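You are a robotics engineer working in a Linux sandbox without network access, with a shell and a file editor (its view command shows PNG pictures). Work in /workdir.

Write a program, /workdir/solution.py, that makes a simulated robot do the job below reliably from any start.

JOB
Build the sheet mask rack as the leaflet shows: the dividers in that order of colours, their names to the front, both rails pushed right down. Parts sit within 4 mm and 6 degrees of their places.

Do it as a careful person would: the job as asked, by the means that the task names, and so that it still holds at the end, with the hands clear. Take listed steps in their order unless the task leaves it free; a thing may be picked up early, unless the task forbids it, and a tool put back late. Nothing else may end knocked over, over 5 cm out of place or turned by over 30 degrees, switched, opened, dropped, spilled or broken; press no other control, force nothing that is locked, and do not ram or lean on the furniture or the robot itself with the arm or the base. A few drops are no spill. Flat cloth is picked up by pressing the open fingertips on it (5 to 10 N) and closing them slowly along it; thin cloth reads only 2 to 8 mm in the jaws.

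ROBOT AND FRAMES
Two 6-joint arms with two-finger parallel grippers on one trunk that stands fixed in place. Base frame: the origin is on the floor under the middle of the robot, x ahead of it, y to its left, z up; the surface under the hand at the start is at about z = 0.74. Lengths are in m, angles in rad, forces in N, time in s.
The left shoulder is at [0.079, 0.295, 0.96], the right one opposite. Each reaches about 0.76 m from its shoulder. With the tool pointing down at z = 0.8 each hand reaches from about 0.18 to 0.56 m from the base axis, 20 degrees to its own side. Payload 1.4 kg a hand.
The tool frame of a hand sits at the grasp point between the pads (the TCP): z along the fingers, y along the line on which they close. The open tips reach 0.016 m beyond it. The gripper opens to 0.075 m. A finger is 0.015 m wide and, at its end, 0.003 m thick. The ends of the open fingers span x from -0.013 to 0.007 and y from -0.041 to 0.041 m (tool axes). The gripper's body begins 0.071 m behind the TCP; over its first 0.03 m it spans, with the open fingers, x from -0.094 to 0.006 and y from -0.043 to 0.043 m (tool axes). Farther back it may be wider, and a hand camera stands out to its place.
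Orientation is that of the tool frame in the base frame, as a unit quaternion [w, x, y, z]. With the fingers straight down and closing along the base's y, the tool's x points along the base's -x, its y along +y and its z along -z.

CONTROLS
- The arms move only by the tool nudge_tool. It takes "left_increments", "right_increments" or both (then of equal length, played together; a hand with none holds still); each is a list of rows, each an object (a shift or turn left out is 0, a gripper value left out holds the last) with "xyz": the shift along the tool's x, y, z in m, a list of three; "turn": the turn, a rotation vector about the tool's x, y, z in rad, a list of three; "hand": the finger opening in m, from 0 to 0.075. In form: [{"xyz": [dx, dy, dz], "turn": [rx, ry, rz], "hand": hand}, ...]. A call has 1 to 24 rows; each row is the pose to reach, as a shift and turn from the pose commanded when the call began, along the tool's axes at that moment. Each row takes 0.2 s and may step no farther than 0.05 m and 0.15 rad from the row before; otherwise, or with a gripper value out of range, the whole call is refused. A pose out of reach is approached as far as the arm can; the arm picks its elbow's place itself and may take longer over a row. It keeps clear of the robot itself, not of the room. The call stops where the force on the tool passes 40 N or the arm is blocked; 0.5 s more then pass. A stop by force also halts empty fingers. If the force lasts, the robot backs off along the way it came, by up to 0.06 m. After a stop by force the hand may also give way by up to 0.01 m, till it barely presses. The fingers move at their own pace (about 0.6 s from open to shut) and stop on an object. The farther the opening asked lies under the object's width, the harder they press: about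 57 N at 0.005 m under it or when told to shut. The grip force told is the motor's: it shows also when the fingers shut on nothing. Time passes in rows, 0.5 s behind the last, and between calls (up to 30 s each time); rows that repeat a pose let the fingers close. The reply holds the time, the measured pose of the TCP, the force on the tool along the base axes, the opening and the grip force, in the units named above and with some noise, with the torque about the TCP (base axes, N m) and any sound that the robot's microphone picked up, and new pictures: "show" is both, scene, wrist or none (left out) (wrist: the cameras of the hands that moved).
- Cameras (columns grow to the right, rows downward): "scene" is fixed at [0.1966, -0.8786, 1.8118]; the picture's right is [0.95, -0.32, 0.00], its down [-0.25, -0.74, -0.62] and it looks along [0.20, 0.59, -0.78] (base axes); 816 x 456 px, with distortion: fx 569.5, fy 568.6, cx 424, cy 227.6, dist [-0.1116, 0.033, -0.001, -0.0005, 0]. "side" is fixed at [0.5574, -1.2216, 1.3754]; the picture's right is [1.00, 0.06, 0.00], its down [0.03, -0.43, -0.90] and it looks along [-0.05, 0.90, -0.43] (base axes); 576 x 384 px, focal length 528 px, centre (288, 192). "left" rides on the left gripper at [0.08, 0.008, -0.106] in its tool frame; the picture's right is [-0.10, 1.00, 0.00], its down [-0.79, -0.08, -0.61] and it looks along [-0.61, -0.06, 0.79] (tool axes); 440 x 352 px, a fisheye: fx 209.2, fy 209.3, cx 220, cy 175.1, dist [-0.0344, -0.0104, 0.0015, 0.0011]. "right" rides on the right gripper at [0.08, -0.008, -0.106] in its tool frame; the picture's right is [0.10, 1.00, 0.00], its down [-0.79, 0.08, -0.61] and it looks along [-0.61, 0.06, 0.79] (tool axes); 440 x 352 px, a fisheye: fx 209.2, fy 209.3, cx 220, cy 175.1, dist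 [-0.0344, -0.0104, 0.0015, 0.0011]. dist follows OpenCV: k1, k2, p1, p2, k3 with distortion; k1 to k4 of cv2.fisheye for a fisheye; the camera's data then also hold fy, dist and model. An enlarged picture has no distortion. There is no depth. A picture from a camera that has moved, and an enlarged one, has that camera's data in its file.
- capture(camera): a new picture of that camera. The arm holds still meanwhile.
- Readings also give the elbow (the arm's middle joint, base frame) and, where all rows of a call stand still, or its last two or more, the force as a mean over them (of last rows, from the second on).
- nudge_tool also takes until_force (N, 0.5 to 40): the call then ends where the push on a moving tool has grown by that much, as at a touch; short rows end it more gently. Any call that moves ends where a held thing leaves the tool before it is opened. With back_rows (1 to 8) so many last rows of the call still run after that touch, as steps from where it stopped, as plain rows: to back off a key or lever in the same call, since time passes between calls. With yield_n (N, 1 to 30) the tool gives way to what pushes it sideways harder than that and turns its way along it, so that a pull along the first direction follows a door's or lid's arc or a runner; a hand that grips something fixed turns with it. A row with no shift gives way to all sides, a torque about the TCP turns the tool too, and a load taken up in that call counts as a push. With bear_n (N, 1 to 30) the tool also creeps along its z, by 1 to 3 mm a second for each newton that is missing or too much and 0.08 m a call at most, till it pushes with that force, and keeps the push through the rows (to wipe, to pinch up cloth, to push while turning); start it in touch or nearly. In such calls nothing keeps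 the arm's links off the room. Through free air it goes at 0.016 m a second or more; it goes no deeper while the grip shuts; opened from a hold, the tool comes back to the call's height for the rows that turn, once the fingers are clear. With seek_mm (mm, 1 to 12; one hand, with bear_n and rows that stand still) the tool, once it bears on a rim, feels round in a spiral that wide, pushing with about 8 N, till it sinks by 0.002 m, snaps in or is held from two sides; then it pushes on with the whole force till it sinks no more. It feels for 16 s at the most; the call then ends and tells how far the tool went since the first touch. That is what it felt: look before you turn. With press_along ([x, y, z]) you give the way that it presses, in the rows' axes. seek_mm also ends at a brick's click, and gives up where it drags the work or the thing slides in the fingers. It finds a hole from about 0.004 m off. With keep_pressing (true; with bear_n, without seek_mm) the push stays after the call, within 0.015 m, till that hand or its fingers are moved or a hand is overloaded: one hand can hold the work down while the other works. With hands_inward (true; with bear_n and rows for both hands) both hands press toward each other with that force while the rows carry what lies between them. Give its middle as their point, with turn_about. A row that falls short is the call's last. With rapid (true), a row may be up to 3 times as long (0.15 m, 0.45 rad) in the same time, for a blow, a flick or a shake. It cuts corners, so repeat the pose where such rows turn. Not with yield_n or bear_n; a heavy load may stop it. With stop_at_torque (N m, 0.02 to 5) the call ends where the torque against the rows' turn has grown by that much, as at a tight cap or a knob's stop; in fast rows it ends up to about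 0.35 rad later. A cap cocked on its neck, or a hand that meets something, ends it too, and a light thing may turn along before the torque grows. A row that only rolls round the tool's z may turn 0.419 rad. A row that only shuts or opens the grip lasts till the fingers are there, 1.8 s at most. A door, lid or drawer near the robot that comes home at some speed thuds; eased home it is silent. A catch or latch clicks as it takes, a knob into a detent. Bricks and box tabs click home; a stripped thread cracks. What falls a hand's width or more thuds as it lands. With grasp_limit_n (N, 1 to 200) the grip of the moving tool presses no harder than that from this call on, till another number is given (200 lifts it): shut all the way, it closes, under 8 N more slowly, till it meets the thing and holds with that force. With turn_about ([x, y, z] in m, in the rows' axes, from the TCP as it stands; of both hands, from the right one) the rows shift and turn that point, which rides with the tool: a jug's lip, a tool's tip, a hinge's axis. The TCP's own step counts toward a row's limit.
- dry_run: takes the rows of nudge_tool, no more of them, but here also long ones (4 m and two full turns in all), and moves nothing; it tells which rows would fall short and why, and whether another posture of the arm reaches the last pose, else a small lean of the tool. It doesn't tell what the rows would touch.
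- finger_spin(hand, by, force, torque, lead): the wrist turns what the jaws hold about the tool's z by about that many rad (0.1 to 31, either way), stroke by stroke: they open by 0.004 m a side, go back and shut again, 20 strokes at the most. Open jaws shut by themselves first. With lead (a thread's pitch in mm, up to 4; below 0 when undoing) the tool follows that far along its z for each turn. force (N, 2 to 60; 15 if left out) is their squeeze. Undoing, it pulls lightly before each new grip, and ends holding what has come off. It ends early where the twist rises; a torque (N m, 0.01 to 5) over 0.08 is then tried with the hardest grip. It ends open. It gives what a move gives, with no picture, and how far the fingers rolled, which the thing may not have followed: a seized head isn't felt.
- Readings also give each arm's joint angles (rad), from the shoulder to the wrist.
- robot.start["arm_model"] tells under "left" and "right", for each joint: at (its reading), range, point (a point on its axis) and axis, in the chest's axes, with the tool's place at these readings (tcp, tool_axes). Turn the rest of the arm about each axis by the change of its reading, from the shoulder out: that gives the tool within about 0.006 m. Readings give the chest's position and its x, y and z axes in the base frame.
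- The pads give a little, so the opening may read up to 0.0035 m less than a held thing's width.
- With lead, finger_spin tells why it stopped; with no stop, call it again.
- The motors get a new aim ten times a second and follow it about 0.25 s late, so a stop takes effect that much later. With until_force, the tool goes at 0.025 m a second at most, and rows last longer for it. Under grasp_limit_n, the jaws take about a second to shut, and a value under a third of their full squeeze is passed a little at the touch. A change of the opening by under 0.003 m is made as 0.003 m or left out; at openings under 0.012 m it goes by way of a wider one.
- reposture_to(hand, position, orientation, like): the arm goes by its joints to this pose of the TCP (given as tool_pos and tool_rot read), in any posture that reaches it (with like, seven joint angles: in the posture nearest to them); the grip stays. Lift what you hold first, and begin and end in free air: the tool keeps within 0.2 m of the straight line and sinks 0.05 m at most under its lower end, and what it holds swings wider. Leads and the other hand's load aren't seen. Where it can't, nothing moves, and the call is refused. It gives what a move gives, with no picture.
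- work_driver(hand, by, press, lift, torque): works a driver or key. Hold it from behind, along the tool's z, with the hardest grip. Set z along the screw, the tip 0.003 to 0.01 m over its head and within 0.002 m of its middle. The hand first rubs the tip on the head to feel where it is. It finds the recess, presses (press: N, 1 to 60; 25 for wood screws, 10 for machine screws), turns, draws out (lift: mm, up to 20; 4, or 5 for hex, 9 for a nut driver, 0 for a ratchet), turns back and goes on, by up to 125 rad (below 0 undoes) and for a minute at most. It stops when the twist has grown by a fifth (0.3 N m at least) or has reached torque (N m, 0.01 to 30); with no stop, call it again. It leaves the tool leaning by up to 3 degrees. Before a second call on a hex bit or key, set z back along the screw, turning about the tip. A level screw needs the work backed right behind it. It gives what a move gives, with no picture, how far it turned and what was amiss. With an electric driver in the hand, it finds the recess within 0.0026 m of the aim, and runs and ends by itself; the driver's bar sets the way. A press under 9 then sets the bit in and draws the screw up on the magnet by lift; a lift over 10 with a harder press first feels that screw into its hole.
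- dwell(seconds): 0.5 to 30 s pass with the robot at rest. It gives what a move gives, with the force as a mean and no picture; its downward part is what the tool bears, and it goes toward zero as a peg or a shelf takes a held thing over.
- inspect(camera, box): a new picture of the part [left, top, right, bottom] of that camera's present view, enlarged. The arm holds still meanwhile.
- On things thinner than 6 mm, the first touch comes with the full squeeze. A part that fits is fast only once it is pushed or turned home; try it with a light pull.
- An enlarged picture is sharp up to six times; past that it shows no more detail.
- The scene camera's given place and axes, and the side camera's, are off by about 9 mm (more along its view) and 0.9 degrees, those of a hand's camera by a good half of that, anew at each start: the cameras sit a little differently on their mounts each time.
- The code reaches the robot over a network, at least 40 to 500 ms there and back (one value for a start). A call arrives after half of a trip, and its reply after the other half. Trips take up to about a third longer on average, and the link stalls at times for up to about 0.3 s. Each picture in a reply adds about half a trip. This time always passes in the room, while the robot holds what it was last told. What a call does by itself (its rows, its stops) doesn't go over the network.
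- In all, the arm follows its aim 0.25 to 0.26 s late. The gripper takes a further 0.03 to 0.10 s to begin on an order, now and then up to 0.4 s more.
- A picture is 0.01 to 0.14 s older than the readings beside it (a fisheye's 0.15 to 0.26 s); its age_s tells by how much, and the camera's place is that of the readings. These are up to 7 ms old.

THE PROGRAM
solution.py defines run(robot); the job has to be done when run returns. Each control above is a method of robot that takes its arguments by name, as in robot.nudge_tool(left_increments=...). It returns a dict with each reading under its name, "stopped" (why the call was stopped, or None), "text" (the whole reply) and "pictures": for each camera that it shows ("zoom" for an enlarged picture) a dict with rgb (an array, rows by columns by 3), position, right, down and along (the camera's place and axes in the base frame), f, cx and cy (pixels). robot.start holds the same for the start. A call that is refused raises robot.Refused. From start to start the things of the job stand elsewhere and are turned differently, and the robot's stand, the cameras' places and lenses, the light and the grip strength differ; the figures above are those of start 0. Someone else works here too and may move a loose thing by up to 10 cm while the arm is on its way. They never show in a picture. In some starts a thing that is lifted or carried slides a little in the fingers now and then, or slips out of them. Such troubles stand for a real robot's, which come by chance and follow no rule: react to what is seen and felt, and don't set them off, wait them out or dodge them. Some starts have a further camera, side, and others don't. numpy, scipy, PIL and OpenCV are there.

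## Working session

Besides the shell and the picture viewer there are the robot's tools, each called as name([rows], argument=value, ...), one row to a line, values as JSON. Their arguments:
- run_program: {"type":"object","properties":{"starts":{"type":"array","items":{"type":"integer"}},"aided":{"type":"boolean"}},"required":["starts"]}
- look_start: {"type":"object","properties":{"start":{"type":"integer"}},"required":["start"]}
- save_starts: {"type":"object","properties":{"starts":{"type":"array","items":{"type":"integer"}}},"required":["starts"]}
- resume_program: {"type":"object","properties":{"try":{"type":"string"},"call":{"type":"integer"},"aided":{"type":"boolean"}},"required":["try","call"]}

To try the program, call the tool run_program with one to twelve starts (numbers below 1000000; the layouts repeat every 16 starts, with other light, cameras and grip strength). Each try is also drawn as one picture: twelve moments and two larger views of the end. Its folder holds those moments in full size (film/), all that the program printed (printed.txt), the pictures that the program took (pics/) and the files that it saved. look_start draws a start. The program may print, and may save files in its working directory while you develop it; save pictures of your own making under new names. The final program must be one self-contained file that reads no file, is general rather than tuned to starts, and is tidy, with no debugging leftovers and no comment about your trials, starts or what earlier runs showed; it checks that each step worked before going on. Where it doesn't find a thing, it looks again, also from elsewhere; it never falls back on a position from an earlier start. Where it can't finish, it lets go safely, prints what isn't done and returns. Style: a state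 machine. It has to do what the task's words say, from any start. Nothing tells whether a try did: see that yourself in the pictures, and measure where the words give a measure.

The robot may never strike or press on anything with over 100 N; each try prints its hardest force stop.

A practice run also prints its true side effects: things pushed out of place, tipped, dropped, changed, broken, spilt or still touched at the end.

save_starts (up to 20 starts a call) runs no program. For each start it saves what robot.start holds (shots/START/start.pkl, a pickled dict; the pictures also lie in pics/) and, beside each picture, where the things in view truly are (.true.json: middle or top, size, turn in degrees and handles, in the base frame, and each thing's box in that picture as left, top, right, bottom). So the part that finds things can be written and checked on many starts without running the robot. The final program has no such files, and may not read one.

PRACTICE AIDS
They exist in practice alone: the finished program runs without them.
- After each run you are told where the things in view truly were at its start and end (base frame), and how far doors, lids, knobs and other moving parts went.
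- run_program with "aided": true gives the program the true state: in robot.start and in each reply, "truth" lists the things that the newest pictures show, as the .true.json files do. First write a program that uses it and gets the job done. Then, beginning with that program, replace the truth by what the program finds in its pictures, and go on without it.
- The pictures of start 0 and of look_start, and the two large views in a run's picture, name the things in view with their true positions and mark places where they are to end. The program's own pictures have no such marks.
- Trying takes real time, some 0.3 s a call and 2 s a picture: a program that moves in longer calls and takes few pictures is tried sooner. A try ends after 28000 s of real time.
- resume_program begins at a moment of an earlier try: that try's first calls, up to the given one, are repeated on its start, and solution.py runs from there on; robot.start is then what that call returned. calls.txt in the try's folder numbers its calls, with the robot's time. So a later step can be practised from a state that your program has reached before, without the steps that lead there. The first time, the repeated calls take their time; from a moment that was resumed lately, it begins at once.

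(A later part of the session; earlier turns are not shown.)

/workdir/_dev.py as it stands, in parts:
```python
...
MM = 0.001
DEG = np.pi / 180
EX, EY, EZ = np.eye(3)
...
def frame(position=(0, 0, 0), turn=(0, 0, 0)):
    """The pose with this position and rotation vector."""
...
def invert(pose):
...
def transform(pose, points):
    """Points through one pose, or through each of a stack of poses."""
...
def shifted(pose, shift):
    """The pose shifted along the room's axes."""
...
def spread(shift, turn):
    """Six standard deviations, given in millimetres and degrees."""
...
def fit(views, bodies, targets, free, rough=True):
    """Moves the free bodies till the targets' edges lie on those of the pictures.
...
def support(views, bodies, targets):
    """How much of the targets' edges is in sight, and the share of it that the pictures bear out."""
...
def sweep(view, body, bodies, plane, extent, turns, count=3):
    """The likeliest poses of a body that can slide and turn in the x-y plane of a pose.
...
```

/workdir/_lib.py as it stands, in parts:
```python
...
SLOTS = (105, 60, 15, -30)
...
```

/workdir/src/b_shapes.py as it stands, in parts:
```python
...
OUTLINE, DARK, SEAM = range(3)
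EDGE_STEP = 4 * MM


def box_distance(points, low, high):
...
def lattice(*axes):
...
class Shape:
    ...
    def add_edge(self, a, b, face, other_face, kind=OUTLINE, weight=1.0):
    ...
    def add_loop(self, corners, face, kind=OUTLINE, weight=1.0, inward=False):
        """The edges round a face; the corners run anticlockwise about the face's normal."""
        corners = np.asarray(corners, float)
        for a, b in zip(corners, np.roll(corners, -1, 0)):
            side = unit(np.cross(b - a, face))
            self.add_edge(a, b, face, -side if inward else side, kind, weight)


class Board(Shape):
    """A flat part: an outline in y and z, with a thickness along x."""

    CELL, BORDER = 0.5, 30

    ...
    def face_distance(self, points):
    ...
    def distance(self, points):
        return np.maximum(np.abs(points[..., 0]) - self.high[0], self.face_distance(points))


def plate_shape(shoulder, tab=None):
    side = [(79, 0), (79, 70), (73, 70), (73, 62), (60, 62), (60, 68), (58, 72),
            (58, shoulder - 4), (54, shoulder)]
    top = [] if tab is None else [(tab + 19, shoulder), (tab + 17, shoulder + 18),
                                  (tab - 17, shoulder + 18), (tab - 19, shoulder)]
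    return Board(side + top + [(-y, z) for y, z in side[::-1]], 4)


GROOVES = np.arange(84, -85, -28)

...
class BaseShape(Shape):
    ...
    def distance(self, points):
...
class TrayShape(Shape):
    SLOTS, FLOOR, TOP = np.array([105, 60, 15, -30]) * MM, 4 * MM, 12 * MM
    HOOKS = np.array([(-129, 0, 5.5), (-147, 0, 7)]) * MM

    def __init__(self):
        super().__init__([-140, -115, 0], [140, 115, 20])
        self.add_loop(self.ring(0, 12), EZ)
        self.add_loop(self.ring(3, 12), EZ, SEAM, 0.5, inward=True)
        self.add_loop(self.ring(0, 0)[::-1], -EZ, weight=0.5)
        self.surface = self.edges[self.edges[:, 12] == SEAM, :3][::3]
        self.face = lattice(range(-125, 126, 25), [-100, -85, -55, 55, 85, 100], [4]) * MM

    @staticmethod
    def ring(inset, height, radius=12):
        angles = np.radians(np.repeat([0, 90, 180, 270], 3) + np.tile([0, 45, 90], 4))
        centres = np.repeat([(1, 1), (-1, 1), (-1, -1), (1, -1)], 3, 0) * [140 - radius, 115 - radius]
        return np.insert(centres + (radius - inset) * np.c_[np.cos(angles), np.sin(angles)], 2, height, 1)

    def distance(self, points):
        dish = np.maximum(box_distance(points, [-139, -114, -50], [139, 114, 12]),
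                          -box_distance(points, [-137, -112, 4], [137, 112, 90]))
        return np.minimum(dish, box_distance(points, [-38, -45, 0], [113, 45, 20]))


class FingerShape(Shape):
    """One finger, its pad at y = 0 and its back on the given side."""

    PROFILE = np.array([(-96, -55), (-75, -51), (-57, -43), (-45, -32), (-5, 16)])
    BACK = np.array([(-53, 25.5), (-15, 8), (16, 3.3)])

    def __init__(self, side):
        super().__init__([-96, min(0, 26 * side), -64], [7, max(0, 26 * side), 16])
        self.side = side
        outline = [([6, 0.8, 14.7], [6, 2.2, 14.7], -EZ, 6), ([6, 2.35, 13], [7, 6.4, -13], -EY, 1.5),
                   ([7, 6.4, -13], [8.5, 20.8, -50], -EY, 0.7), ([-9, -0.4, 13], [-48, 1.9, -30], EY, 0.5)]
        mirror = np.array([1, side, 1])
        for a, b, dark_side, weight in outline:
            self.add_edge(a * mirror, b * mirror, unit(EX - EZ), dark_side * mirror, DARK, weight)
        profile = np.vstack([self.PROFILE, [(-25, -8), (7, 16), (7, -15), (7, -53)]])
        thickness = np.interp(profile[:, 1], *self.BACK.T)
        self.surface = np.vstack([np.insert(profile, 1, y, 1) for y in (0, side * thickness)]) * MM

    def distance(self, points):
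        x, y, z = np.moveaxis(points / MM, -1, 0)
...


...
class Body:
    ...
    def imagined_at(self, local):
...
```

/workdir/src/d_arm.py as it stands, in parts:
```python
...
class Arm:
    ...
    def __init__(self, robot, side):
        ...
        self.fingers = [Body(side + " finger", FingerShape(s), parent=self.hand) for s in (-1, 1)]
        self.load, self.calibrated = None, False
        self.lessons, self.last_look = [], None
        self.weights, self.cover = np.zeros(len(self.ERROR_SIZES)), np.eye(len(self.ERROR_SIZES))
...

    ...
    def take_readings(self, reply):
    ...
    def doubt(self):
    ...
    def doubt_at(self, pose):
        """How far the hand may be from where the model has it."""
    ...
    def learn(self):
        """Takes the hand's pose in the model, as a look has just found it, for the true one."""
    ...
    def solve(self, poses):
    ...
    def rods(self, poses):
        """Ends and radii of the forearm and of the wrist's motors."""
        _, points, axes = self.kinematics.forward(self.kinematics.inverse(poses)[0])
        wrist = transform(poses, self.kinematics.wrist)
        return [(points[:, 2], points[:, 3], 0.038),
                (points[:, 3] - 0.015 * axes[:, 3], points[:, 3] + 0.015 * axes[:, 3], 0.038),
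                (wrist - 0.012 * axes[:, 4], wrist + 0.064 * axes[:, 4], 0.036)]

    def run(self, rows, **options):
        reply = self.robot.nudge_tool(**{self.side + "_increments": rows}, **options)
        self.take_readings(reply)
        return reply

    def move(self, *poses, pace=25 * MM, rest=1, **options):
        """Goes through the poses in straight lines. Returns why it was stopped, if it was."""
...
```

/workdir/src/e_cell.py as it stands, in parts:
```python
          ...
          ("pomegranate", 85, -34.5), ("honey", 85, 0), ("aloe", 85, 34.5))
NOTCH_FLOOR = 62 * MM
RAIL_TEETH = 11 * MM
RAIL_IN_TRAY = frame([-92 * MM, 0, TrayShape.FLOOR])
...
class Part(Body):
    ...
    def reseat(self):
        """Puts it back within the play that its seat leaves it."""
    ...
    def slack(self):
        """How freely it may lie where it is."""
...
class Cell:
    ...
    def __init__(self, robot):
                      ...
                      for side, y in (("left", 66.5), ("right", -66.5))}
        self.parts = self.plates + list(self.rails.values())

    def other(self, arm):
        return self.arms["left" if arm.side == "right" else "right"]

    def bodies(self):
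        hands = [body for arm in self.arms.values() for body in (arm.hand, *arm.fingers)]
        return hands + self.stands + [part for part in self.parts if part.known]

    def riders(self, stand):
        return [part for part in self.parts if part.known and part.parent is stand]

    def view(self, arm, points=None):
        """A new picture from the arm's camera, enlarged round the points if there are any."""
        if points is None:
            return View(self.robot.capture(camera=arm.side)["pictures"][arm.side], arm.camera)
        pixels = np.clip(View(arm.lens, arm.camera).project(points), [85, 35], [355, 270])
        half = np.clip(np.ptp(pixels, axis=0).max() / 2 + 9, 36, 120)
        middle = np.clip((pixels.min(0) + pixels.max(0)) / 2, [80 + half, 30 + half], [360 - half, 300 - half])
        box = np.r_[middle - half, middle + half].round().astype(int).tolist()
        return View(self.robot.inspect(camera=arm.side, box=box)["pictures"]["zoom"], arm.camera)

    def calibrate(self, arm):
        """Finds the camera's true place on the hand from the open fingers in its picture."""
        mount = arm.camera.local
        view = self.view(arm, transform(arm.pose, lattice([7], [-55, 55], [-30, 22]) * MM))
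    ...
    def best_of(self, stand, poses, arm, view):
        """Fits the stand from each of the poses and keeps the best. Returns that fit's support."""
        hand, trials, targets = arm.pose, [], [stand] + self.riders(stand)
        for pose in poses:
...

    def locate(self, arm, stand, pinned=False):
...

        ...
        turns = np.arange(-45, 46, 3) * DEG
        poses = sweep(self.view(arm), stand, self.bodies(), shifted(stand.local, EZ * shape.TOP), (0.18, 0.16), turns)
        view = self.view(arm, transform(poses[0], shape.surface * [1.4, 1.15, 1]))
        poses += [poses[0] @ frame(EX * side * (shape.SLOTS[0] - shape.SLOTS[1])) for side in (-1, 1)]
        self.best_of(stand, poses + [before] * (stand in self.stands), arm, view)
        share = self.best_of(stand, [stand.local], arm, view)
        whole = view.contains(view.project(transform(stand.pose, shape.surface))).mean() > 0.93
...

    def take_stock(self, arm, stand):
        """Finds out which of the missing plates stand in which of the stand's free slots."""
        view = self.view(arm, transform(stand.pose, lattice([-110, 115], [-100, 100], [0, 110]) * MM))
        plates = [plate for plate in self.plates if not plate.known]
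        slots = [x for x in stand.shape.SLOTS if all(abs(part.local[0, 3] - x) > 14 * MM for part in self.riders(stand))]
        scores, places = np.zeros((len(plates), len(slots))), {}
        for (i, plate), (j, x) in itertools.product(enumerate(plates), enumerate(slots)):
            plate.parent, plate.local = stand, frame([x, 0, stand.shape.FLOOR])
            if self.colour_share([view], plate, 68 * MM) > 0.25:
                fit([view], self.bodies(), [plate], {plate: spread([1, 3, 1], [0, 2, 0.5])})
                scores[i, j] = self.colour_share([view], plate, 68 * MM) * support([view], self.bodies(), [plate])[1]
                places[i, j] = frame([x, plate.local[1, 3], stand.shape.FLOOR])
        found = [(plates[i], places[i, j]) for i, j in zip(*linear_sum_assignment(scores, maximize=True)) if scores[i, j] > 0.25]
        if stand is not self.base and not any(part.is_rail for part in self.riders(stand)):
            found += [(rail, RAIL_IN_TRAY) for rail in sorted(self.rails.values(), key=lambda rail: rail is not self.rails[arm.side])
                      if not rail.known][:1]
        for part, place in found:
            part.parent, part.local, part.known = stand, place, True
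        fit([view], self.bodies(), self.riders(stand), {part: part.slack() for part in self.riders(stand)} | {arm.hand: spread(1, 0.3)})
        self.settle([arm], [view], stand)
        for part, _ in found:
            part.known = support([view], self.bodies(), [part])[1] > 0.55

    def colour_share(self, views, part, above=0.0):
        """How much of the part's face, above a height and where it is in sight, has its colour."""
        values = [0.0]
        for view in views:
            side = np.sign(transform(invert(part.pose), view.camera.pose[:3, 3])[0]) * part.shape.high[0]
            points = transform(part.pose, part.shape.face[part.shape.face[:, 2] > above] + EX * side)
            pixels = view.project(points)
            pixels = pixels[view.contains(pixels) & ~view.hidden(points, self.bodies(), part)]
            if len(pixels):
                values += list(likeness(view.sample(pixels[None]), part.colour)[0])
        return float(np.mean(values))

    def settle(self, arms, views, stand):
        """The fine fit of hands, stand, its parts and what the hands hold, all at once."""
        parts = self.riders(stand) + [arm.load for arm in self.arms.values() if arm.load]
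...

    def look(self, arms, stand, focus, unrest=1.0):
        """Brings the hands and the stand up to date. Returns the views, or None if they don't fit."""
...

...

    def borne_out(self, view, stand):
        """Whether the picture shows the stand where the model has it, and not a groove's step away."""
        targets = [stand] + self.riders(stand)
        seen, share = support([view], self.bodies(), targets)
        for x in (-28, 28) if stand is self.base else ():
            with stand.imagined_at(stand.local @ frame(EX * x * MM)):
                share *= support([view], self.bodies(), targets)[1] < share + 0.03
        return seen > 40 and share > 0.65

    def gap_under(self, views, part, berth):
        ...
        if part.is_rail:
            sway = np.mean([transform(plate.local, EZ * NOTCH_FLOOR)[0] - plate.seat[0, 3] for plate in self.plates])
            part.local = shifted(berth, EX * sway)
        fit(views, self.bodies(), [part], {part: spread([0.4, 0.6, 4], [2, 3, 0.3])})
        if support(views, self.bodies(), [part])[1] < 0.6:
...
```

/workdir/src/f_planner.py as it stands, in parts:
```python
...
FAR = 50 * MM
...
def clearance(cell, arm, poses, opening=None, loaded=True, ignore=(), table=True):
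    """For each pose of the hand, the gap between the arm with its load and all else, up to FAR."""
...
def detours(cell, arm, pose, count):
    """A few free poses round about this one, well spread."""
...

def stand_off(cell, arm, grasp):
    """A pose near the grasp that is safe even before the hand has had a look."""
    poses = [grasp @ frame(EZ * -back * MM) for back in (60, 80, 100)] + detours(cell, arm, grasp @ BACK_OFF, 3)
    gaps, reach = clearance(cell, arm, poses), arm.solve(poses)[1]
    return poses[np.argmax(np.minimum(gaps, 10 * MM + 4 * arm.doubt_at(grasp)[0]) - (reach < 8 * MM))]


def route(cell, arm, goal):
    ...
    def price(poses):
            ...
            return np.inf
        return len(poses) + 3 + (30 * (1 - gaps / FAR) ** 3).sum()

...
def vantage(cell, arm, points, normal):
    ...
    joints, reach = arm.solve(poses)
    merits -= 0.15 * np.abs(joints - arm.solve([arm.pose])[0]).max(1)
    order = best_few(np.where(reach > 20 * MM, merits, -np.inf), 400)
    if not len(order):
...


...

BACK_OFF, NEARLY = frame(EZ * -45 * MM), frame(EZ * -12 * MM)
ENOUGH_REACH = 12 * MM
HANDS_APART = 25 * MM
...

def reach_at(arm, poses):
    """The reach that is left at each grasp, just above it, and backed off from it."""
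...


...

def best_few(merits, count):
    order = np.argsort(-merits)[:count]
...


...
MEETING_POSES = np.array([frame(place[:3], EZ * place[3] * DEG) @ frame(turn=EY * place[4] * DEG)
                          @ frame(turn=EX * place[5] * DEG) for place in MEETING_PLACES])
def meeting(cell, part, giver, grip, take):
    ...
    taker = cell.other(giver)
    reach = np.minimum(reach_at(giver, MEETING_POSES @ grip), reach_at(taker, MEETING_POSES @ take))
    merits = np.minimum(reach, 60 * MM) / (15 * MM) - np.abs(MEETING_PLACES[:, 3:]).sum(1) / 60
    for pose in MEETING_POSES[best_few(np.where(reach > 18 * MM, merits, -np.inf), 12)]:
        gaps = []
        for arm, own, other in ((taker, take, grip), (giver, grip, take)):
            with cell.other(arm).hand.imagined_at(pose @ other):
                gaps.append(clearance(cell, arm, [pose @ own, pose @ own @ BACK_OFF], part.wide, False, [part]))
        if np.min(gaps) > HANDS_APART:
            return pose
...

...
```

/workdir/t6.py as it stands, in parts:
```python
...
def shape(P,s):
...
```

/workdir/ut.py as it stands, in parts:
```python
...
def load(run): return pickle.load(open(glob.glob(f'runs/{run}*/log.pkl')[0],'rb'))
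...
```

View /workdir/v/a.png

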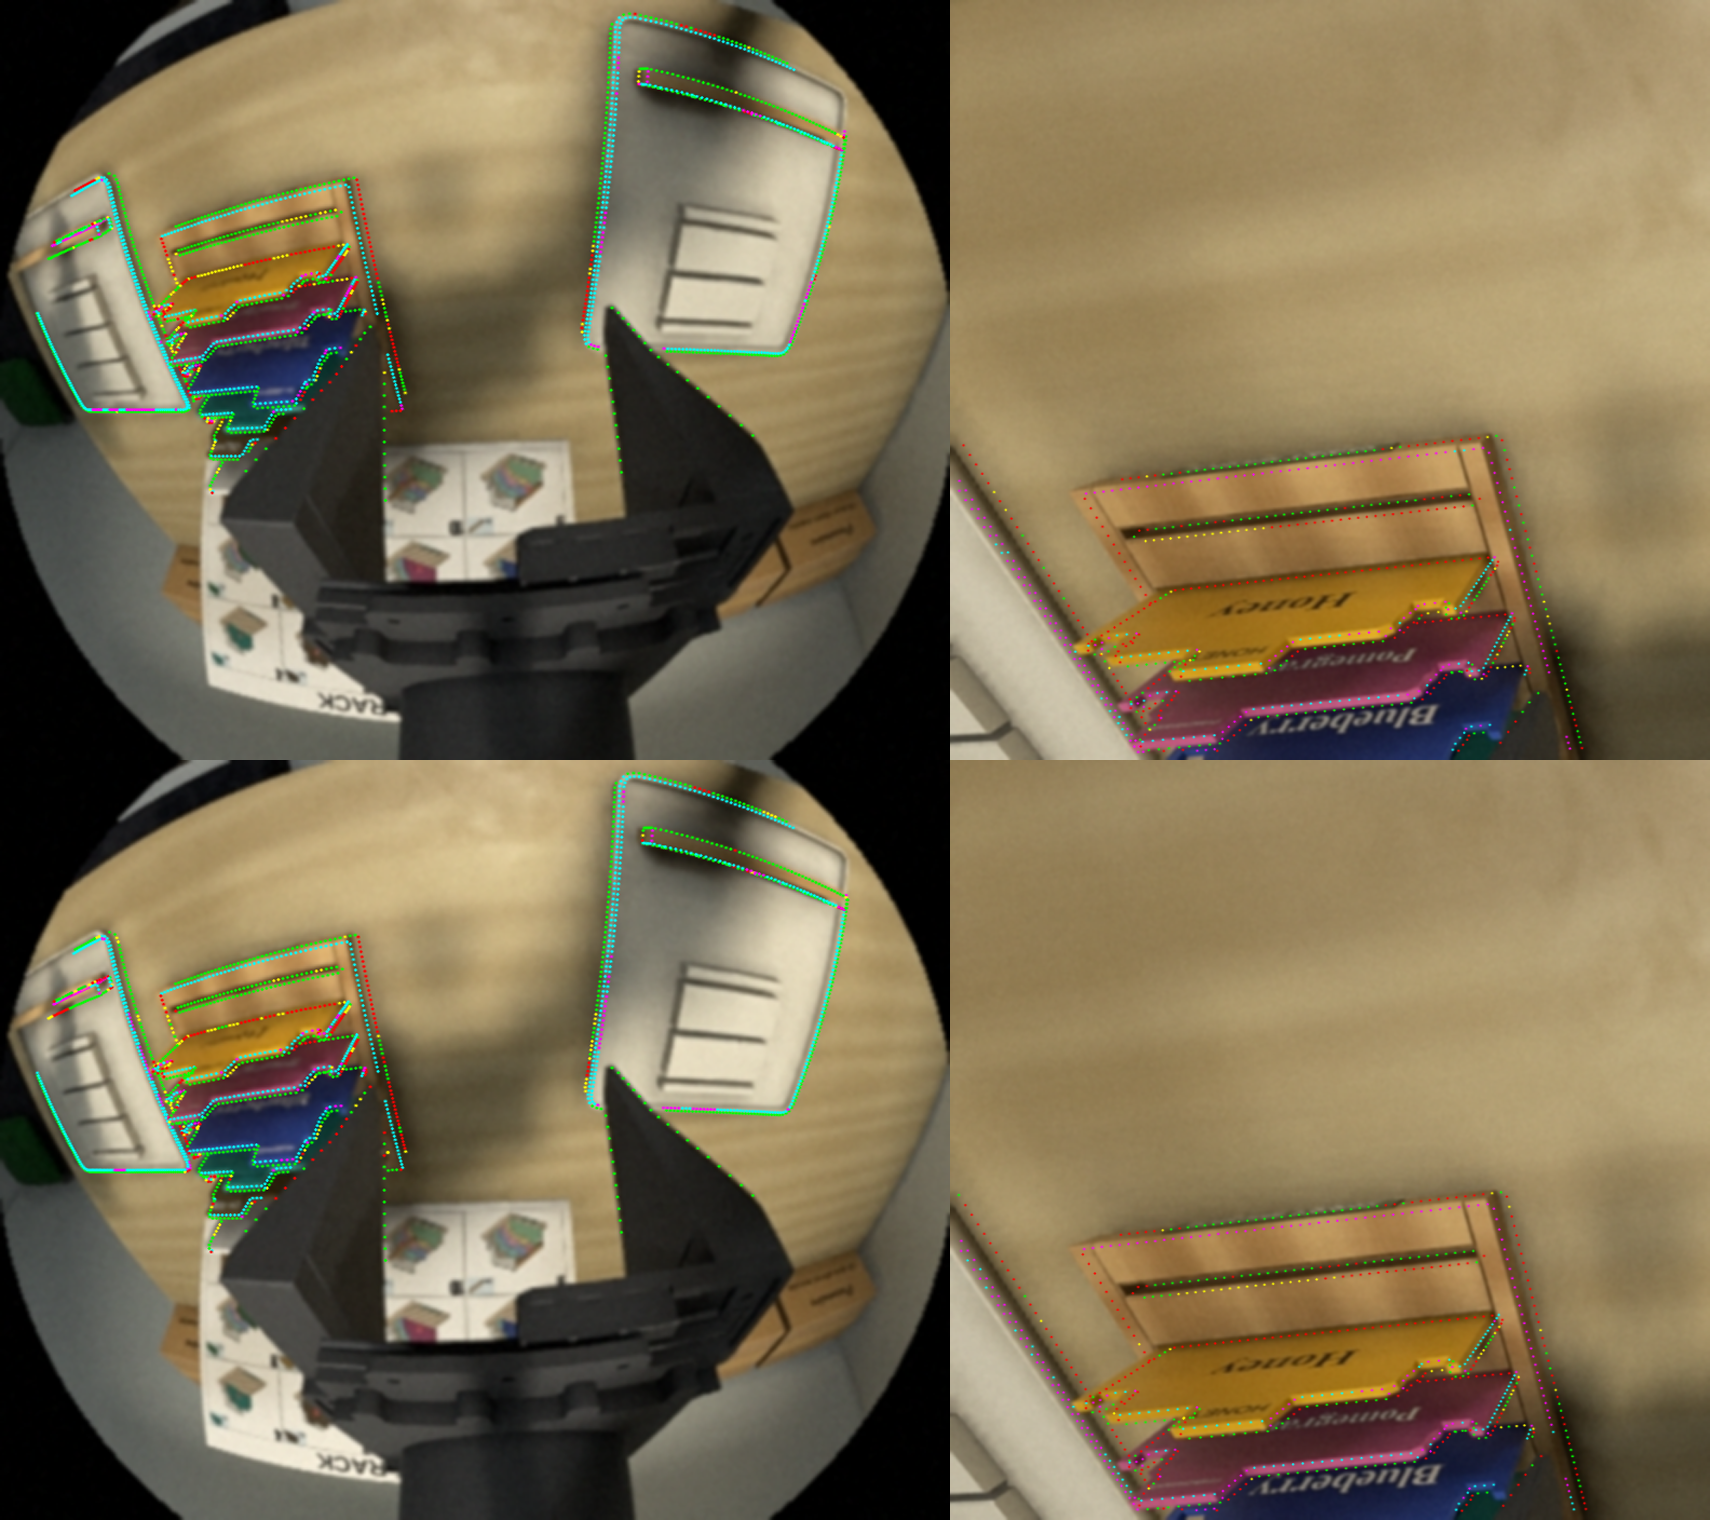

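```bash
cd /workdir; python3 forces.py 016_start6 43 66 | cut -c1-190; python3 forces.py 016_start12 556 558 | cut -c1-200; python3 - <<'EOF'
import pickle
L=pickle.load(open('/workdir/runs/016_start5/log.pkl','rb'))
r=L['calls'][276][2];print({k:v for k,v in r.items() if k not in('pictures','truth','text')})
r=L['calls'][275][2];print({k:v for k,v in r.items() if 'left' in k})
L=pickle.load(open('/workdir/runs/016_start12/log.pkl','rb'))
for n in (556,557,558): print([ (k,v) for k,v in L['calls'][n][2].items() if 'reach' in k])
EOF
```

```text
43 r t 89.5 14 rows last [-11.1   7.  157.5] [ -1.1   0.2 -80.4]  {} p [0.3313, -0.3494, 0.8196] F [0.2, 0.2, 1.3] T [0.01, 0.0, 0.0] w 0.0262 
46 r t 91.8 3 rows last [ 1.6 -1.1 18.2] [-0.8  1.1 -0.2]  {} p [0.3323, -0.3506, 0.8003] F [0.0, -1.0, 0.4] T [0.0, 0.0, -0.01] w 0.0262 
49 r t 96.7 15 rows last [   8.4   14.7 -176.5] [ 0.6 -0.8 80.6]  {} p [0.3143, -0.3612, 0.9763] F [0.5, 0.6, 0.1] T [0.0, 0.0, 0.02] w 0.0262 
50 l t 97.7 2 rows last [-4.4 -1.7 -0.9] [-0.2 -0.1 -0.1]  {} p [0.2831, 0.3412, 0.9759] F [-0.6, 0.0, -1.2] T [-0.02, 0.01, 0.01] w 0.0749 
51 r t 99.3 3 rows last [0. 0. 0.] [0. 0. 0.] 0.075 {} p [0.314, -0.362, 0.9766] F [0.8, -0.6, -0.2] T [0.01, 0.0, 0.01] w 0.0749 
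52 r t 103.2 16 rows last [-122.   217.9   26.8] [-1.2  0.9 -0. ]  {} p [0.4363, -0.1419, 0.9586] F [-1.6, -1.4, -0.9] T [0.03, -0.03, -0.01] w 0.0749 
55 r t 109.9 15 rows last [   8.8 -233.2  -30.6] [ 0.9 -1.   0.5]  {} p [0.4283, -0.3776, 0.9772] F [1.8, -0.5, 1.0] T [-0.02, 0.01, -0.01] w 0.0749 
59 r t 117.1 8 rows last [115.   14.4  -0.8] [ 0.2 -0.  -0.5]  {} p [0.3123, -0.3619, 0.9731] F [0.6, -0.9, 0.2] T [-0.03, 0.01, 0.0] w 0.0749 
60 l t 121.9 20 rows last [ -82.8 -297.    17.3] [ 1.5  0.2 -0. ]  {} p [0.3924, 0.0493, 0.9618] F [-1.9, -0.2, -1.4] T [-0.04, -0.03, -0.01] w 0.0749 
63 l t 127.5 11 rows last [-50.7 169.5 -19.7] [-0.7  0.2  0.2]  {} p [0.4286, 0.2232, 0.9761] F [-1.4, 0.5, -1.6] T [0.02, -0.03, 0.01] w 0.0749 
556 r t 1291.8 14 rows last [ 106.8  -76.8 -151. ] [ 6.  20.7 11. ]  {} p [0.3011, -0.3592, 0.9785] F [0.1, 0.2, -0.8] T [-0.01, 0.01, -0.01] w 0.0338 
557 l t 1296.8 20 rows last [-315.3   98.1   28.3] [-37.    4.9  40. ]  {} p [0.4273, 0.1201, 0.9362] F [2.1, -0.5, 0.8] T [0.04, 0.02, 0.02] w 0.0749 
558 l t 1301.6 19 rows last [-29.8 246.1 -41.9] [ 3.7 27.7 21.9]  {} p [0.3546, 0.3561, 0.9751] F [0.1, -0.7, -0.5] T [0.02, 0.02, -0.01] w 0.0749 
{'stopped': None, 't': 556.3, 'left_tool_pos': [0.1595, -0.0452, 1.0513], 'left_tool_rot': [0.224, -0.031, 0.941, -0.252], 'left_force': [0.7, -0.5, 0.4], 'left_wrist_torque': [0.02, -0.03, 0.01], 'left_grip_width': 0.0259, 'left_finger_force': 0.0, 'left_joint angles': [1.321, -0.164, 0.0, 1.827, 0.857, 1.887, 1.285], 'left_elbow': [0.0539, 0.3229, 1.22], 'right_tool_pos': [0.3434, -0.1352, 0.8392], 'right_tool_rot': [0.187, 0.682, -0.68, 0.197], 'right_force': [-1.0, -0.5, -1.2], 'right_wrist_torque': [0.01, 0.02, -0.01], 'right_grip_width': 0.0033, 'right_finger_force': 59.2, 'right_joint angles':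 [0.799, 0.799, 0.0, 1.499, 1.248, 1.955, -0.695], 'right_elbow': [0.206, -0.15, 1.1441], 'right hand out of reach, approached as far as the arm can': 'row 1 (row 1: the arm would meet the other arm; short by 0.006 m and 0.0 rad)', "right joints allow a turn about the tool's z of": [2.793, -1.222], 'chest position': [-0.0001, 0.0002, 0.9598], 'chest axes': [[1.0, 0.0, 0.0], [0.0, 1.0, 0.0], [0.0, 0.0, 1.0]]}
{}
[]
[]
[]
```

```bash
cd /workdir; grep -nE "DRAW|PICK|RECOVER|^[a-z_]+:" runs/016_start6/trace.txt | cut -c1-120 | head -24; python3 forces.py 016_start6 19 25 | cut -c1-190;python3 forces.py 016_start6 68 84 | cut -c1-190; python3 forces.py 016_start12 28 37 | cut -c1-190
```

```text
12: 18 t32 cpu15 DRAW_NEARER back plate right {'right tray': 29, 'base': 17}
15:draw_nearer: the right tray is not where it was
16: 22 t40 cpu16 RECOVER back plate right 
26: 41 t83 cpu32 DRAW_NEARER back plate right {'right tray': 29, 'base': 17}
31:draw_nearer: the right tray is not where it was
32: 48 t92 cpu34 RECOVER back plate right 
42: 67 t134 cpu48 DRAW_NEARER back plate right {'right tray': 29, 'base': 17}
53: 97 t180 cpu52 DRAW_NEARER back plate right {'right tray': 17}
59:112 t204 cpu54 PICK back plate right y+0 z86 h-1 l-0
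63:pick: the fingers missed the back plate
64:122 t223 cpu57 RECOVER back plate right 
74:144 t268 cpu70 PICK back plate right y+0 z86 h-1 l-0
79:pick: the fingers missed the back plate
80:156 t290 cpu74 RECOVER back plate right 
91:178 t336 cpu87 DRAW_NEARER back plate right {'right tray': 60}
97:194 t363 cpu88 PICK back plate right y+0 z86 h-1 l-0
102:pick: the fingers missed the back plate
103:205 t383 cpu92 RECOVER back plate right 
113:survey: the right tray is not to be seen
114:235 t442 cpu120 RECOVER back plate right 
124:survey: the right tray is not to be seen
125:261 t492 cpu146 RECOVER back plate right 
135:survey: the right tray is not to be seen
136:287 t544 cpu173 RECOVER back plate right 
19 r t 36.3 3 rows last [0. 0. 0.] [0. 0. 0.] 0.026000000000000002 {} p [0.313, -0.3634, 0.9791] F [-0.8, -0.1, -0.3] T [-0.03, 0.0, 0.02] w 0.0262 
20 r t 39.8 14 rows last [-14.4   4.7 161.3] [ -0.7   0.5 -79.6]  {} p [0.3343, -0.3522, 0.8187] F [0.2, -0.4, 0.9] T [0.01, -0.02, 0.04] w 0.0262 
23 r t 44.5 14 rows last [   5.9   15.5 -160.5] [ 0.6 -0.5 80. ]  {} p [0.3135, -0.3644, 0.9774] F [0.1, -0.5, 0.0] T [0.02, -0.01, -0.01] w 0.0262 
24 l t 45.5 2 rows last [-3.6 -1.9  2.4] [0.  0.4 0.5]  {} p [0.2836, 0.3362, 0.9786] F [-1.3, -0.6, 0.2] T [0.01, -0.01, 0.05] w 0.0749 
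25 r t 47.2 3 rows last [0. 0. 0.] [0. 0. 0.] 0.075 {} p [0.3142, -0.3639, 0.9779] F [-0.3, -0.3, -1.3] T [0.01, -0.01, -0.01] w 0.0749 
68 r t 137.5 3 rows last [0. 0. 0.] [0. 0. 0.] 0.026000000000000002 {} p [0.3121, -0.3617, 0.9731] F [-0.6, -0.3, -0.9] T [-0.01, 0.01, -0.02] w 0.0259 
69 r t 141.0 14 rows last [-17.1   6.7 157. ] [ -0.7  -0.  -80.5]  {} p [0.3365, -0.3502, 0.8202] F [1.2, -0.4, 0.1] T [-0.01, 0.0, -0.02] w 0.0259 
72 r t 143.3 3 rows last [ 1.7  3.7 18.2] [-0.6  0.7 -0.1]  {} p [0.3325, -0.3503, 0.8017] F [-0.6, 0.2, 0.0] T [0.01, 0.02, -0.04] w 0.0259 
74 r t 145.9 7 rows last [ 1.2  0.1 32.9] [-0.4  0.4  0.2]  {} p [0.3329, -0.3504, 0.7688] F [-0.1, 0.3, 0.5] T [0.03, -0.01, -0.03] w 0.0259 
76 r t 148.1 5 rows last [ 1.2 -0.1 -0. ] [ 0.  -0.4  0.3]  {} p [0.3327, -0.3522, 0.769] F [-1.4, 0.3, 0.9] T [-0.02, -0.06, 0.0] w 0.0259 
77 r t 149.8 5 rows last [-0.3  0.1 12.3] [ 0.  -0.4 -0. ]  {} p [0.3332, -0.3506, 0.7585] F [-1.2, 1.0, 6.8] T [0.02, -0.09, 0.03] w 0.0259 
78 r t 152.4 10 rows last [ 0.9 34.7  1.8] [-0.  -0.3 -0. ]  {} p [0.3215, -0.3508, 0.7573] F [4.0, 0.2, 3.4] T [-0.04, -0.11, 0.01] w 0.0262 
79 r t 154.4 7 rows last [-1.5 23.2 -1.3] [-5.  -0.1  0.6]  {} p [0.3018, -0.3465, 0.758] F [4.6, -1.4, 7.7] T [0.03, -0.14, 0.0] w 0.0264 
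80 r t 155.5 2 rows last [-0.3  3.1  1.4] [-1.3 -0.7  0.7]  {} p [0.3, -0.3478, 0.7571] F [3.1, 0.8, 13.0] T [0.0, -0.32, 0.01] w 0.0262 
81 r t 157.1 5 rows last [  0.1 -27.8  -0. ] [0.1 0.  0. ]  {} p [0.305, -0.3492, 0.758] F [0.5, 4.0, 23.0] T [-0.03, -0.35, 0.09] w 0.0257 
82 r t 158.9 6 rows last [ -3.8   3.8 -43.6] [ 5.6 -0.1 -0.8]  {} p [0.3019, -0.3456, 0.7961] F [0.7, -0.4, -1.9] T [-0.03, -0.01, 0.01] w 0.0259 
84 r t 163.7 17 rows last [-247.7  -54.8  -19.6] [  0.4   0.4 -11.5]  {} p [0.3996, -0.1128, 0.8283] F [0.1, -1.1, 0.5] T [0.01, 0.0, 0.04] w 0.0259 
28 r t 67.0 7 rows last [-2.3  1.5 33.9] [ 0.3 -0.   0.1]  {} p [0.3867, -0.1743, 0.7856] F [-0.3, 0.1, 0.5] T [-0.02, -0.02, 0.01] w 0.0259 
30 r t 69.9 5 rows last [ 0.6 -0.   1.5] [ 0.4 -0.   0.2]  {} p [0.3861, -0.175, 0.7834] F [0.6, -0.1, 0.5] T [0.02, 0.04, 0.03] w 0.0259 
31 r t 71.9 5 rows last [ 0.1 -0.9 -0.7] [ 0.   0.  -0.3]  {} p [0.3874, -0.1744, 0.7844] F [-0.6, -0.9, 0.8] T [0.0, -0.04, -0.02] w 0.0259 
32 r t 74.1 6 rows last [ 0.1  1.2 12.3] [-0.1  0.1 -0.3]  {} p [0.387, -0.1754, 0.7721] F [-0.4, 0.3, 0.6] T [-0.02, 0.03, 0.0] w 0.0259 
33 r t 77.0 9 rows last [-1.  29.1 -1.6] [-0.1  0.   0.1]  {} p [0.3723, -0.1759, 0.7728] F [3.9, 0.4, -0.8] T [0.02, 0.02, -0.04] w 0.0263 
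34 r t 79.1 5 rows last [ 1.6 14.7 -1. ] [-3.5  0.1  0.8]  {} p [0.3602, -0.1804, 0.7733] F [2.8, 0.6, 0.4] T [0.05, -0.05, 0.02] w 0.0263 
35 r t 80.9 4 rows last [  0.3 -16.6   1.1] [-0.  0. -0.]  {} p [0.3631, -0.1822, 0.7716] F [-1.0, -0.1, 1.8] T [0.0, -0.04, 0.1] w 0.0259 
36 r t 83.3 6 rows last [ -0.6   1.6 -46.2] [ 2.4 -0.5 -0.3]  {} p [0.3576, -0.1816, 0.8163] F [-0.6, 0.3, -1.4] T [-0.03, 0.02, -0.02] w 0.0259 
```

```bash
cd /workdir; cp -r src src_016; python3 - <<'EOF'
import re
def sub(f,a,b,n=1):
    s=open(f).read(); assert s.count(a)>=1,(f,a); assert n!=1 or s.count(a)==1,(f,a,s.count(a)); open(f,'w').write(s.replace(a,b))
B='src/b_shapes.py'
sub(B,'''EDGE_STEP = 4 * MM
''','''EDGE_STEP = 4 * MM
BACK_OFF = frame(EZ * -45 * MM)
''')
sub(B,'''            self.add_edge(a, b, face, -side if inward else side, kind, weight)

''','''            self.add_edge(a, b, face, -side if inward else side, kind, weight)

    def backed_off(self, grips):
        """The poses from which the hand goes straight to these grips on the shape."""
        return grips @ BACK_OFF

''')
sub(B,'''        return np.maximum(np.abs(points[..., 0]) - self.high[0], self.face_distance(points))
''','''        return np.maximum(np.abs(points[..., 0]) - self.high[0], self.face_distance(points))

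    def backed_off(self, grips):
        """Back along the fingers or straight up, whichever takes them off the faces sooner."""
        ways = np.stack([-grips[:, :3, 2], np.tile(EZ, (len(grips), 1))], 1)
        shifts = np.hstack([ways * step * MM for step in range(45, 131, 5)])
        outline = transform(grips, FingerShape.RIM)
        free = self.face_distance(outline[:, None] + shifts[:, :, None]).min(2) > 6 * MM
        poses = grips.copy()
        poses[:, :3, 3] += shifts[np.arange(len(grips)), free.argmax(1)]
        return poses
''')
sub(B,'''    BACK = np.array([(-53, 25.5), (-15, 8), (16, 3.3)])
''','''    BACK = np.array([(-53, 25.5), (-15, 8), (16, 3.3)])
    RIM = np.vstack([np.linspace([-5, 0, 16], [-57, 0, -43], 6), np.linspace([7, 0, 16], [7, 0, -40], 4)]) * MM
''')
sub(B,"HOOKS = np.array([(-129, 0, 5.5), (-147, 0, 7)]) * MM","HOOKS = np.array([(-131, 0, 7.5), (-147, 0, 7)]) * MM")

D='src/d_arm.py'
sub(D,'''        """Ends and radii of the forearm and of the wrist's motors."""''','''        """Ends and radii of the elbow, the forearm and the wrist's motors."""''')
sub(D,'''        return [(points[:, 2], points[:, 3], 0.038),
''','''        return [(points[:, 2], 0.6 * points[:, 2] + 0.4 * points[:, 1], 0.07), (points[:, 2], points[:, 3], 0.038),
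''')
sub(D,'''        self.load, self.calibrated = None, False
''','''        self.load, self.calibrated, self.fell_short = None, False, False
''')
sub(D,'''        self.take_readings(reply)
        return reply
''','''        self.take_readings(reply)
        self.fell_short = any("out of reach" in key for key in reply)
        return reply
''')

F='src/f_planner.py'
sub(F,'''def stand_off(cell, arm, grasp):
    """A pose near the grasp that is safe even before the hand has had a look."""
    poses = [grasp @ frame(EZ * -back * MM) for back in (60, 80, 100)] + detours(cell, arm, grasp @ BACK_OFF, 3)
    gaps, reach = clearance(cell, arm, poses), arm.solve(poses)[1]
    return poses[np.argmax(np.minimum(gaps, 10 * MM + 4 * arm.doubt_at(grasp)[0]) - (reach < 8 * MM))]
''','''def stand_off(cell, arm, pose):
    """A pose near this one that is safe even before the hand has had a look."""
    poses = [pose @ frame(EZ * -back * MM) for back in (15, 35, 55)] + detours(cell, arm, pose, 3)
    gaps, reach = clearance(cell, arm, poses), arm.solve(poses)[1]
    return poses[np.argmax(np.minimum(gaps, 12 * MM + 4 * arm.doubt_at(pose)[0]) - (reach < 8 * MM))]
''')
sub(F,"return len(poses) + 3 + (30 * (1 - gaps / FAR) ** 3).sum()","return len(poses) + 3 + (30 * (1 - gaps / FAR) ** 3 + 150 * (1 - gaps / FAR) ** 12).sum()")
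sub(F,'''    merits -= 0.15 * np.abs(joints - arm.solve([arm.pose])[0]).max(1)
''','''    merits += cell.whims(len(poses)) - 0.15 * np.abs(joints - arm.solve([arm.pose])[0]).max(1)
''')
sub(F,'''BACK_OFF, NEARLY = frame(EZ * -45 * MM), frame(EZ * -12 * MM)
''','')
s=open(F).read()
a=s.index('def reach_at');b=s.index('def best_few')
s=s[:a]+'''def reach_at(arm, poses, backs):
    """The reach that is left at each grasp, just above it, and backed off from it."""
    return np.minimum.reduce([arm.solve(p)[1] for p in (poses, shifted(poses, EZ * 30 * MM), backs)])


def rate(cell, arm, body, place, grips, opening, leeway=0.0):
    """How well the hand can take or leave a body at a place by each grip; minus infinity where it can't."""
    poses, backs = place @ grips, place @ body.shape.backed_off(grips)
    reach = reach_at(arm, poses, backs)
    merits = np.full(len(poses), -np.inf)
    able = reach > ENOUGH_REACH - 2.5 * leeway
    if able.any():
        other = cell.other(arm)
        ignore = [body, other.hand, *other.fingers]
        gap = np.minimum(*(clearance(cell, arm, stage[able], opening, False, ignore) for stage in (poses, backs)))
        merits[able] = np.where(gap > 1 * MM - leeway, 0, -np.inf) - 1.5 * (1 - np.minimum(gap / (9 * MM), 1)) ** 2 \\
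            - 1.5 * (1 - np.minimum(reach[able] / (50 * MM), 1)) ** 2
    return merits + cell.whims(len(poses))


'''+s[b:]
open(F,'w').write(s)
sub(F,'''    reach = np.minimum(reach_at(giver, MEETING_POSES @ grip), reach_at(taker, MEETING_POSES @ take))
''','''    grip_back, take_back = part.shape.backed_off(np.array([grip, take]))
    reach = np.minimum(reach_at(giver, MEETING_POSES @ grip, MEETING_POSES @ grip_back),
                       reach_at(taker, MEETING_POSES @ take, MEETING_POSES @ take_back))
''')
sub(F,'''        for arm, own, other in ((taker, take, grip), (giver, grip, take)):
            with cell.other(arm).hand.imagined_at(pose @ other):
                gaps.append(clearance(cell, arm, [pose @ own, pose @ own @ BACK_OFF], part.wide, False, [part]))
''','''        for arm, own, other in ((taker, [take, take_back], grip), (giver, [grip, grip_back], take)):
            with cell.other(arm).hand.imagined_at(pose @ other):
                gaps.append(clearance(cell, arm, pose @ own, part.wide, False, [part]))
''')

E='src/e_cell.py'
sub(E,'''NOTCH_FLOOR = 62 * MM
''','''NOTCH_FLOOR, EAR_TOP = 62 * MM, 70 * MM
''')
sub(E,'''        self.parts = self.plates + list(self.rails.values())

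''','''        self.parts = self.plates + list(self.rails.values())
        self.setbacks, self.random = 0, np.random.default_rng(0)

    def whims(self, count):
        """Noise for the planner's merits, so that after a setback it chooses differently."""
        return self.random.normal(0, 0.1 * min(self.setbacks, 4), count)

''')
sub(E,'''        return [part for part in self.parts if part.known and part.parent is stand]

''','''        return [part for part in self.parts if part.known and part.parent is stand]

    def fixtures(self, stand):
        """The stand and those of its parts that cannot be shifted on it."""
        return [stand] + [part for part in self.riders(stand) if part.placed or not part.is_rail]

    def free_slots(self, stand):
        return [frame([x, 0, stand.shape.FLOOR]) for x in stand.shape.SLOTS
                if all(part.is_rail or abs(part.local[0, 3] - x) > 14 * MM for part in self.riders(stand))]

    def sways(self):
        """How far each plate on the base leans to the back at the height of the rails."""
        return np.array([transform(plate.local, EZ * EAR_TOP)[0] - plate.seat[0, 3] for plate in self.plates])

''')
sub(E,"hand, trials, targets = arm.pose, [], [stand] + self.riders(stand)","hand, trials, targets = arm.pose, [], self.fixtures(stand)")
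sub(E,'''        poses = sweep(self.view(arm), stand, self.bodies(), shifted(stand.local, EZ * shape.TOP), (0.18, 0.16), turns)
        view = self.view(arm, transform(poses[0], shape.surface * [1.4, 1.15, 1]))
        poses += [poses[0] @ frame(EX * side * (shape.SLOTS[0] - shape.SLOTS[1])) for side in (-1, 1)]
        self.best_of(stand, poses + [before] * (stand in self.stands), arm, view)
''','''        view = self.view(arm)
        poses = sweep(view, stand, self.bodies(), shifted(stand.local, EZ * shape.TOP), (0.18, 0.16), turns)
        slots = np.array([frame(EX * k * (shape.SLOTS[0] - shape.SLOTS[1])) for k in (0, -1, 1, 2, 3)])
        self.best_of(stand, [*(poses[0] @ slots), *poses[1:], before], arm, view)
        view = self.view(arm, transform(stand.pose, shape.surface * [1.4, 1.15, 1]))
        self.best_of(stand, stand.local @ slots[:3], arm, view)
''')
s=open(E).read()
a=s.index('    def take_stock');b=s.index('    def colour_share')
s=s[:a]+'''    def take_stock(self, arm, stand):
        """Finds out which of the missing plates stand in which of the stand's free slots."""
        view = self.view(arm, transform(stand.pose, lattice([-110, 115], [-100, 100], [0, 110]) * MM))
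        plates, slots = [plate for plate in self.plates if not plate.known], self.free_slots(stand)
        scores, places = np.zeros((len(plates), len(slots))), {}
        for (i, plate), (j, slot) in itertools.product(enumerate(plates), enumerate(slots)):
            plate.parent, plate.local = stand, slot
            if self.colour_share([view], plate, 68 * MM) > 0.25:
                fit([view], self.bodies(), [plate], {plate: spread([1, 3, 1], [0, 2, 0.5])})
                scores[i, j] = self.colour_share([view], plate, 68 * MM) * support([view], self.bodies(), [plate])[1]
                places[i, j] = shifted(slot, EY * plate.local[1, 3])
        found = [(i, j) for i, j in zip(*linear_sum_assignment(scores, maximize=True)) if scores[i, j] > 0.25]
        for i, j in found:
            plates[i].local, plates[i].known = places[i, j], True
        fit([view], self.bodies(), self.fixtures(stand),
            {part: part.slack() for part in self.fixtures(stand)[1:]} | {arm.hand: spread(1, 0.3)})
        self.settle([arm], [view], stand)
        for i, _ in found:
            plates[i].known = support([view], self.bodies(), [plates[i]])[1] > 0.55

    def find_rail(self, arm, rail, tray):
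        """Searches a tray and the table round it for a rail."""
        rail.known = False
        rail.parent, rail.local, others = tray, RAIL_IN_TRAY, self.bodies()
        top = shifted(rail.pose, EZ * rail.shape.high[2])
        for pose in sweep(self.view(arm), rail, others, top, (0.13, 0.13), np.arange(-90, 90, 3) * DEG, 5):
            in_tray = any(other.shape.distance(transform(invert(other.pose), pose[:3, 3])) < 2 * MM for other in self.trays.values())
            rail.local = invert(tray.pose) @ shifted(pose, -EZ * tray.shape.FLOOR * (not in_tray))
            points = transform(rail.pose, rail.shape.face)
            if all(other.shape.distance(transform(invert(other.pose), points)).min() > 0 for other in others):
                view = self.view(arm, transform(rail.pose, rail.shape.surface * 1.3))
                fit([view], others, [rail], {rail: spread([3, 3, 0], [0, 0, 2])})
                rail.known = support([view], others, [rail])[1] > 0.7
                if rail.known:
                    return

'''+s[b:]
a=s.index('    def look(self');b=s.index('    def borne_out')
s=s[:a]+'''    def look(self, arms, stand, focus, unrest=1.0, least=0.65):
        """Brings the hands and the stand up to date. Returns the views, or None if they don't fit."""
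        views = [self.view(arm, focus) for arm in arms]
        riders = self.riders(stand)
        before = {body: body.local for body in [stand, *riders, *(arm.hand for arm in arms)]}
        for part in riders:
            if part.placed:
                part.reseat()
        for arm, view in zip(arms, views):
            free = {arm.hand: arm.doubt(), stand: unrest * spread([3, 3, 0], [0, 0, 1]) * (view is views[0])}
            fit([view], self.bodies(), self.fixtures(stand), free)
        for part in riders:
            fit(views, self.bodies(), [part], {part: part.slack() if part.is_rail else spread(0, [0, 2.5, 0])})
        for arm in self.arms.values():
            if arm.load:
                self.follow_load(arm, views)
        self.settle(arms, views, stand)
        if not all(self.borne_out(view, stand, least) for view in views):
            for body, local in before.items():
                body.local = local
            return None
        for rail in self.rails.values():
            if rail in riders and stand is not self.base:
                seen, share = support(views, self.bodies(), [rail])
                rail.known = seen < 20 or share > 0.55
        for arm in arms:
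            arm.learn()
        return views

    def follow_load(self, holder, views):
        """Fits a held part. One that has slid far is searched for in the plane of the pads."""
        part, trials = holder.load, []
        sides = [view for view in views if view.camera is not holder.camera]

        def try_from(pose, freedom):
            part.local = invert(holder.pose) @ pose
            fit(views, self.bodies(), [part], {part: part.slack() * freedom})
            trials.append((support(sides, self.bodies(), [part])[1], part.local))

        try_from(part.pose, [1, 3, 3, 2, 1, 1])
        if sides and trials[0][0] < 0.75:
            facing = np.sign(transform(invert(holder.pose), sides[0].camera.pose[:3, 3])[1])
            face = holder.pose @ frame(EY * facing * part.shape.high[0], EX * np.pi / 2)
            for pose in sweep(sides[0], part, self.bodies(), face, (0.04, 0.04), np.arange(-60, 61, 3) * DEG):
                try_from(pose, 1)
        share, part.local = max(trials, key=lambda trial: trial[0])
        return share

    def look_at_load(self, holder):
        """Finds what one hand holds with the other hand's camera."""
        part, watcher = holder.load, self.other(holder)
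        view, hand = self.view(watcher, transform(part.pose, part.shape.surface * 1.3)), holder.pose
        fit([view], self.bodies(), [part], {holder.hand: np.hypot(holder.doubt(), watcher.doubt()), part: part.slack()})
        if support([view], self.bodies(), [part])[1] > 0.75:
            return True
        holder.hand.local = hand
        self.follow_load(holder, [view])
        fit([view], self.bodies(), [part], {holder.hand: np.hypot(holder.doubt(), watcher.doubt()), part: part.slack()})
        return support([view], self.bodies(), [part])[1] > 0.6

'''+s[b:]
open(E,'w').write(s)
sub(E,'''    def borne_out(self, view, stand):
''','''    def borne_out(self, view, stand, least):
''')
sub(E,'''        targets = [stand] + self.riders(stand)
        seen, share = support([view], self.bodies(), targets)
''','''        targets = self.fixtures(stand)
        seen, share = support([view], self.bodies(), targets)
''')
sub(E,"return seen > 40 and share > 0.65","return seen > 40 and share > least")
sub(E,'''            sway = np.mean([transform(plate.local, EZ * NOTCH_FLOOR)[0] - plate.seat[0, 3] for plate in self.plates])
            part.local = shifted(berth, EX * sway)
''','''            part.local = shifted(berth, EX * np.median(self.sways()))
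''')
EOF
```

```text
(no output)
```

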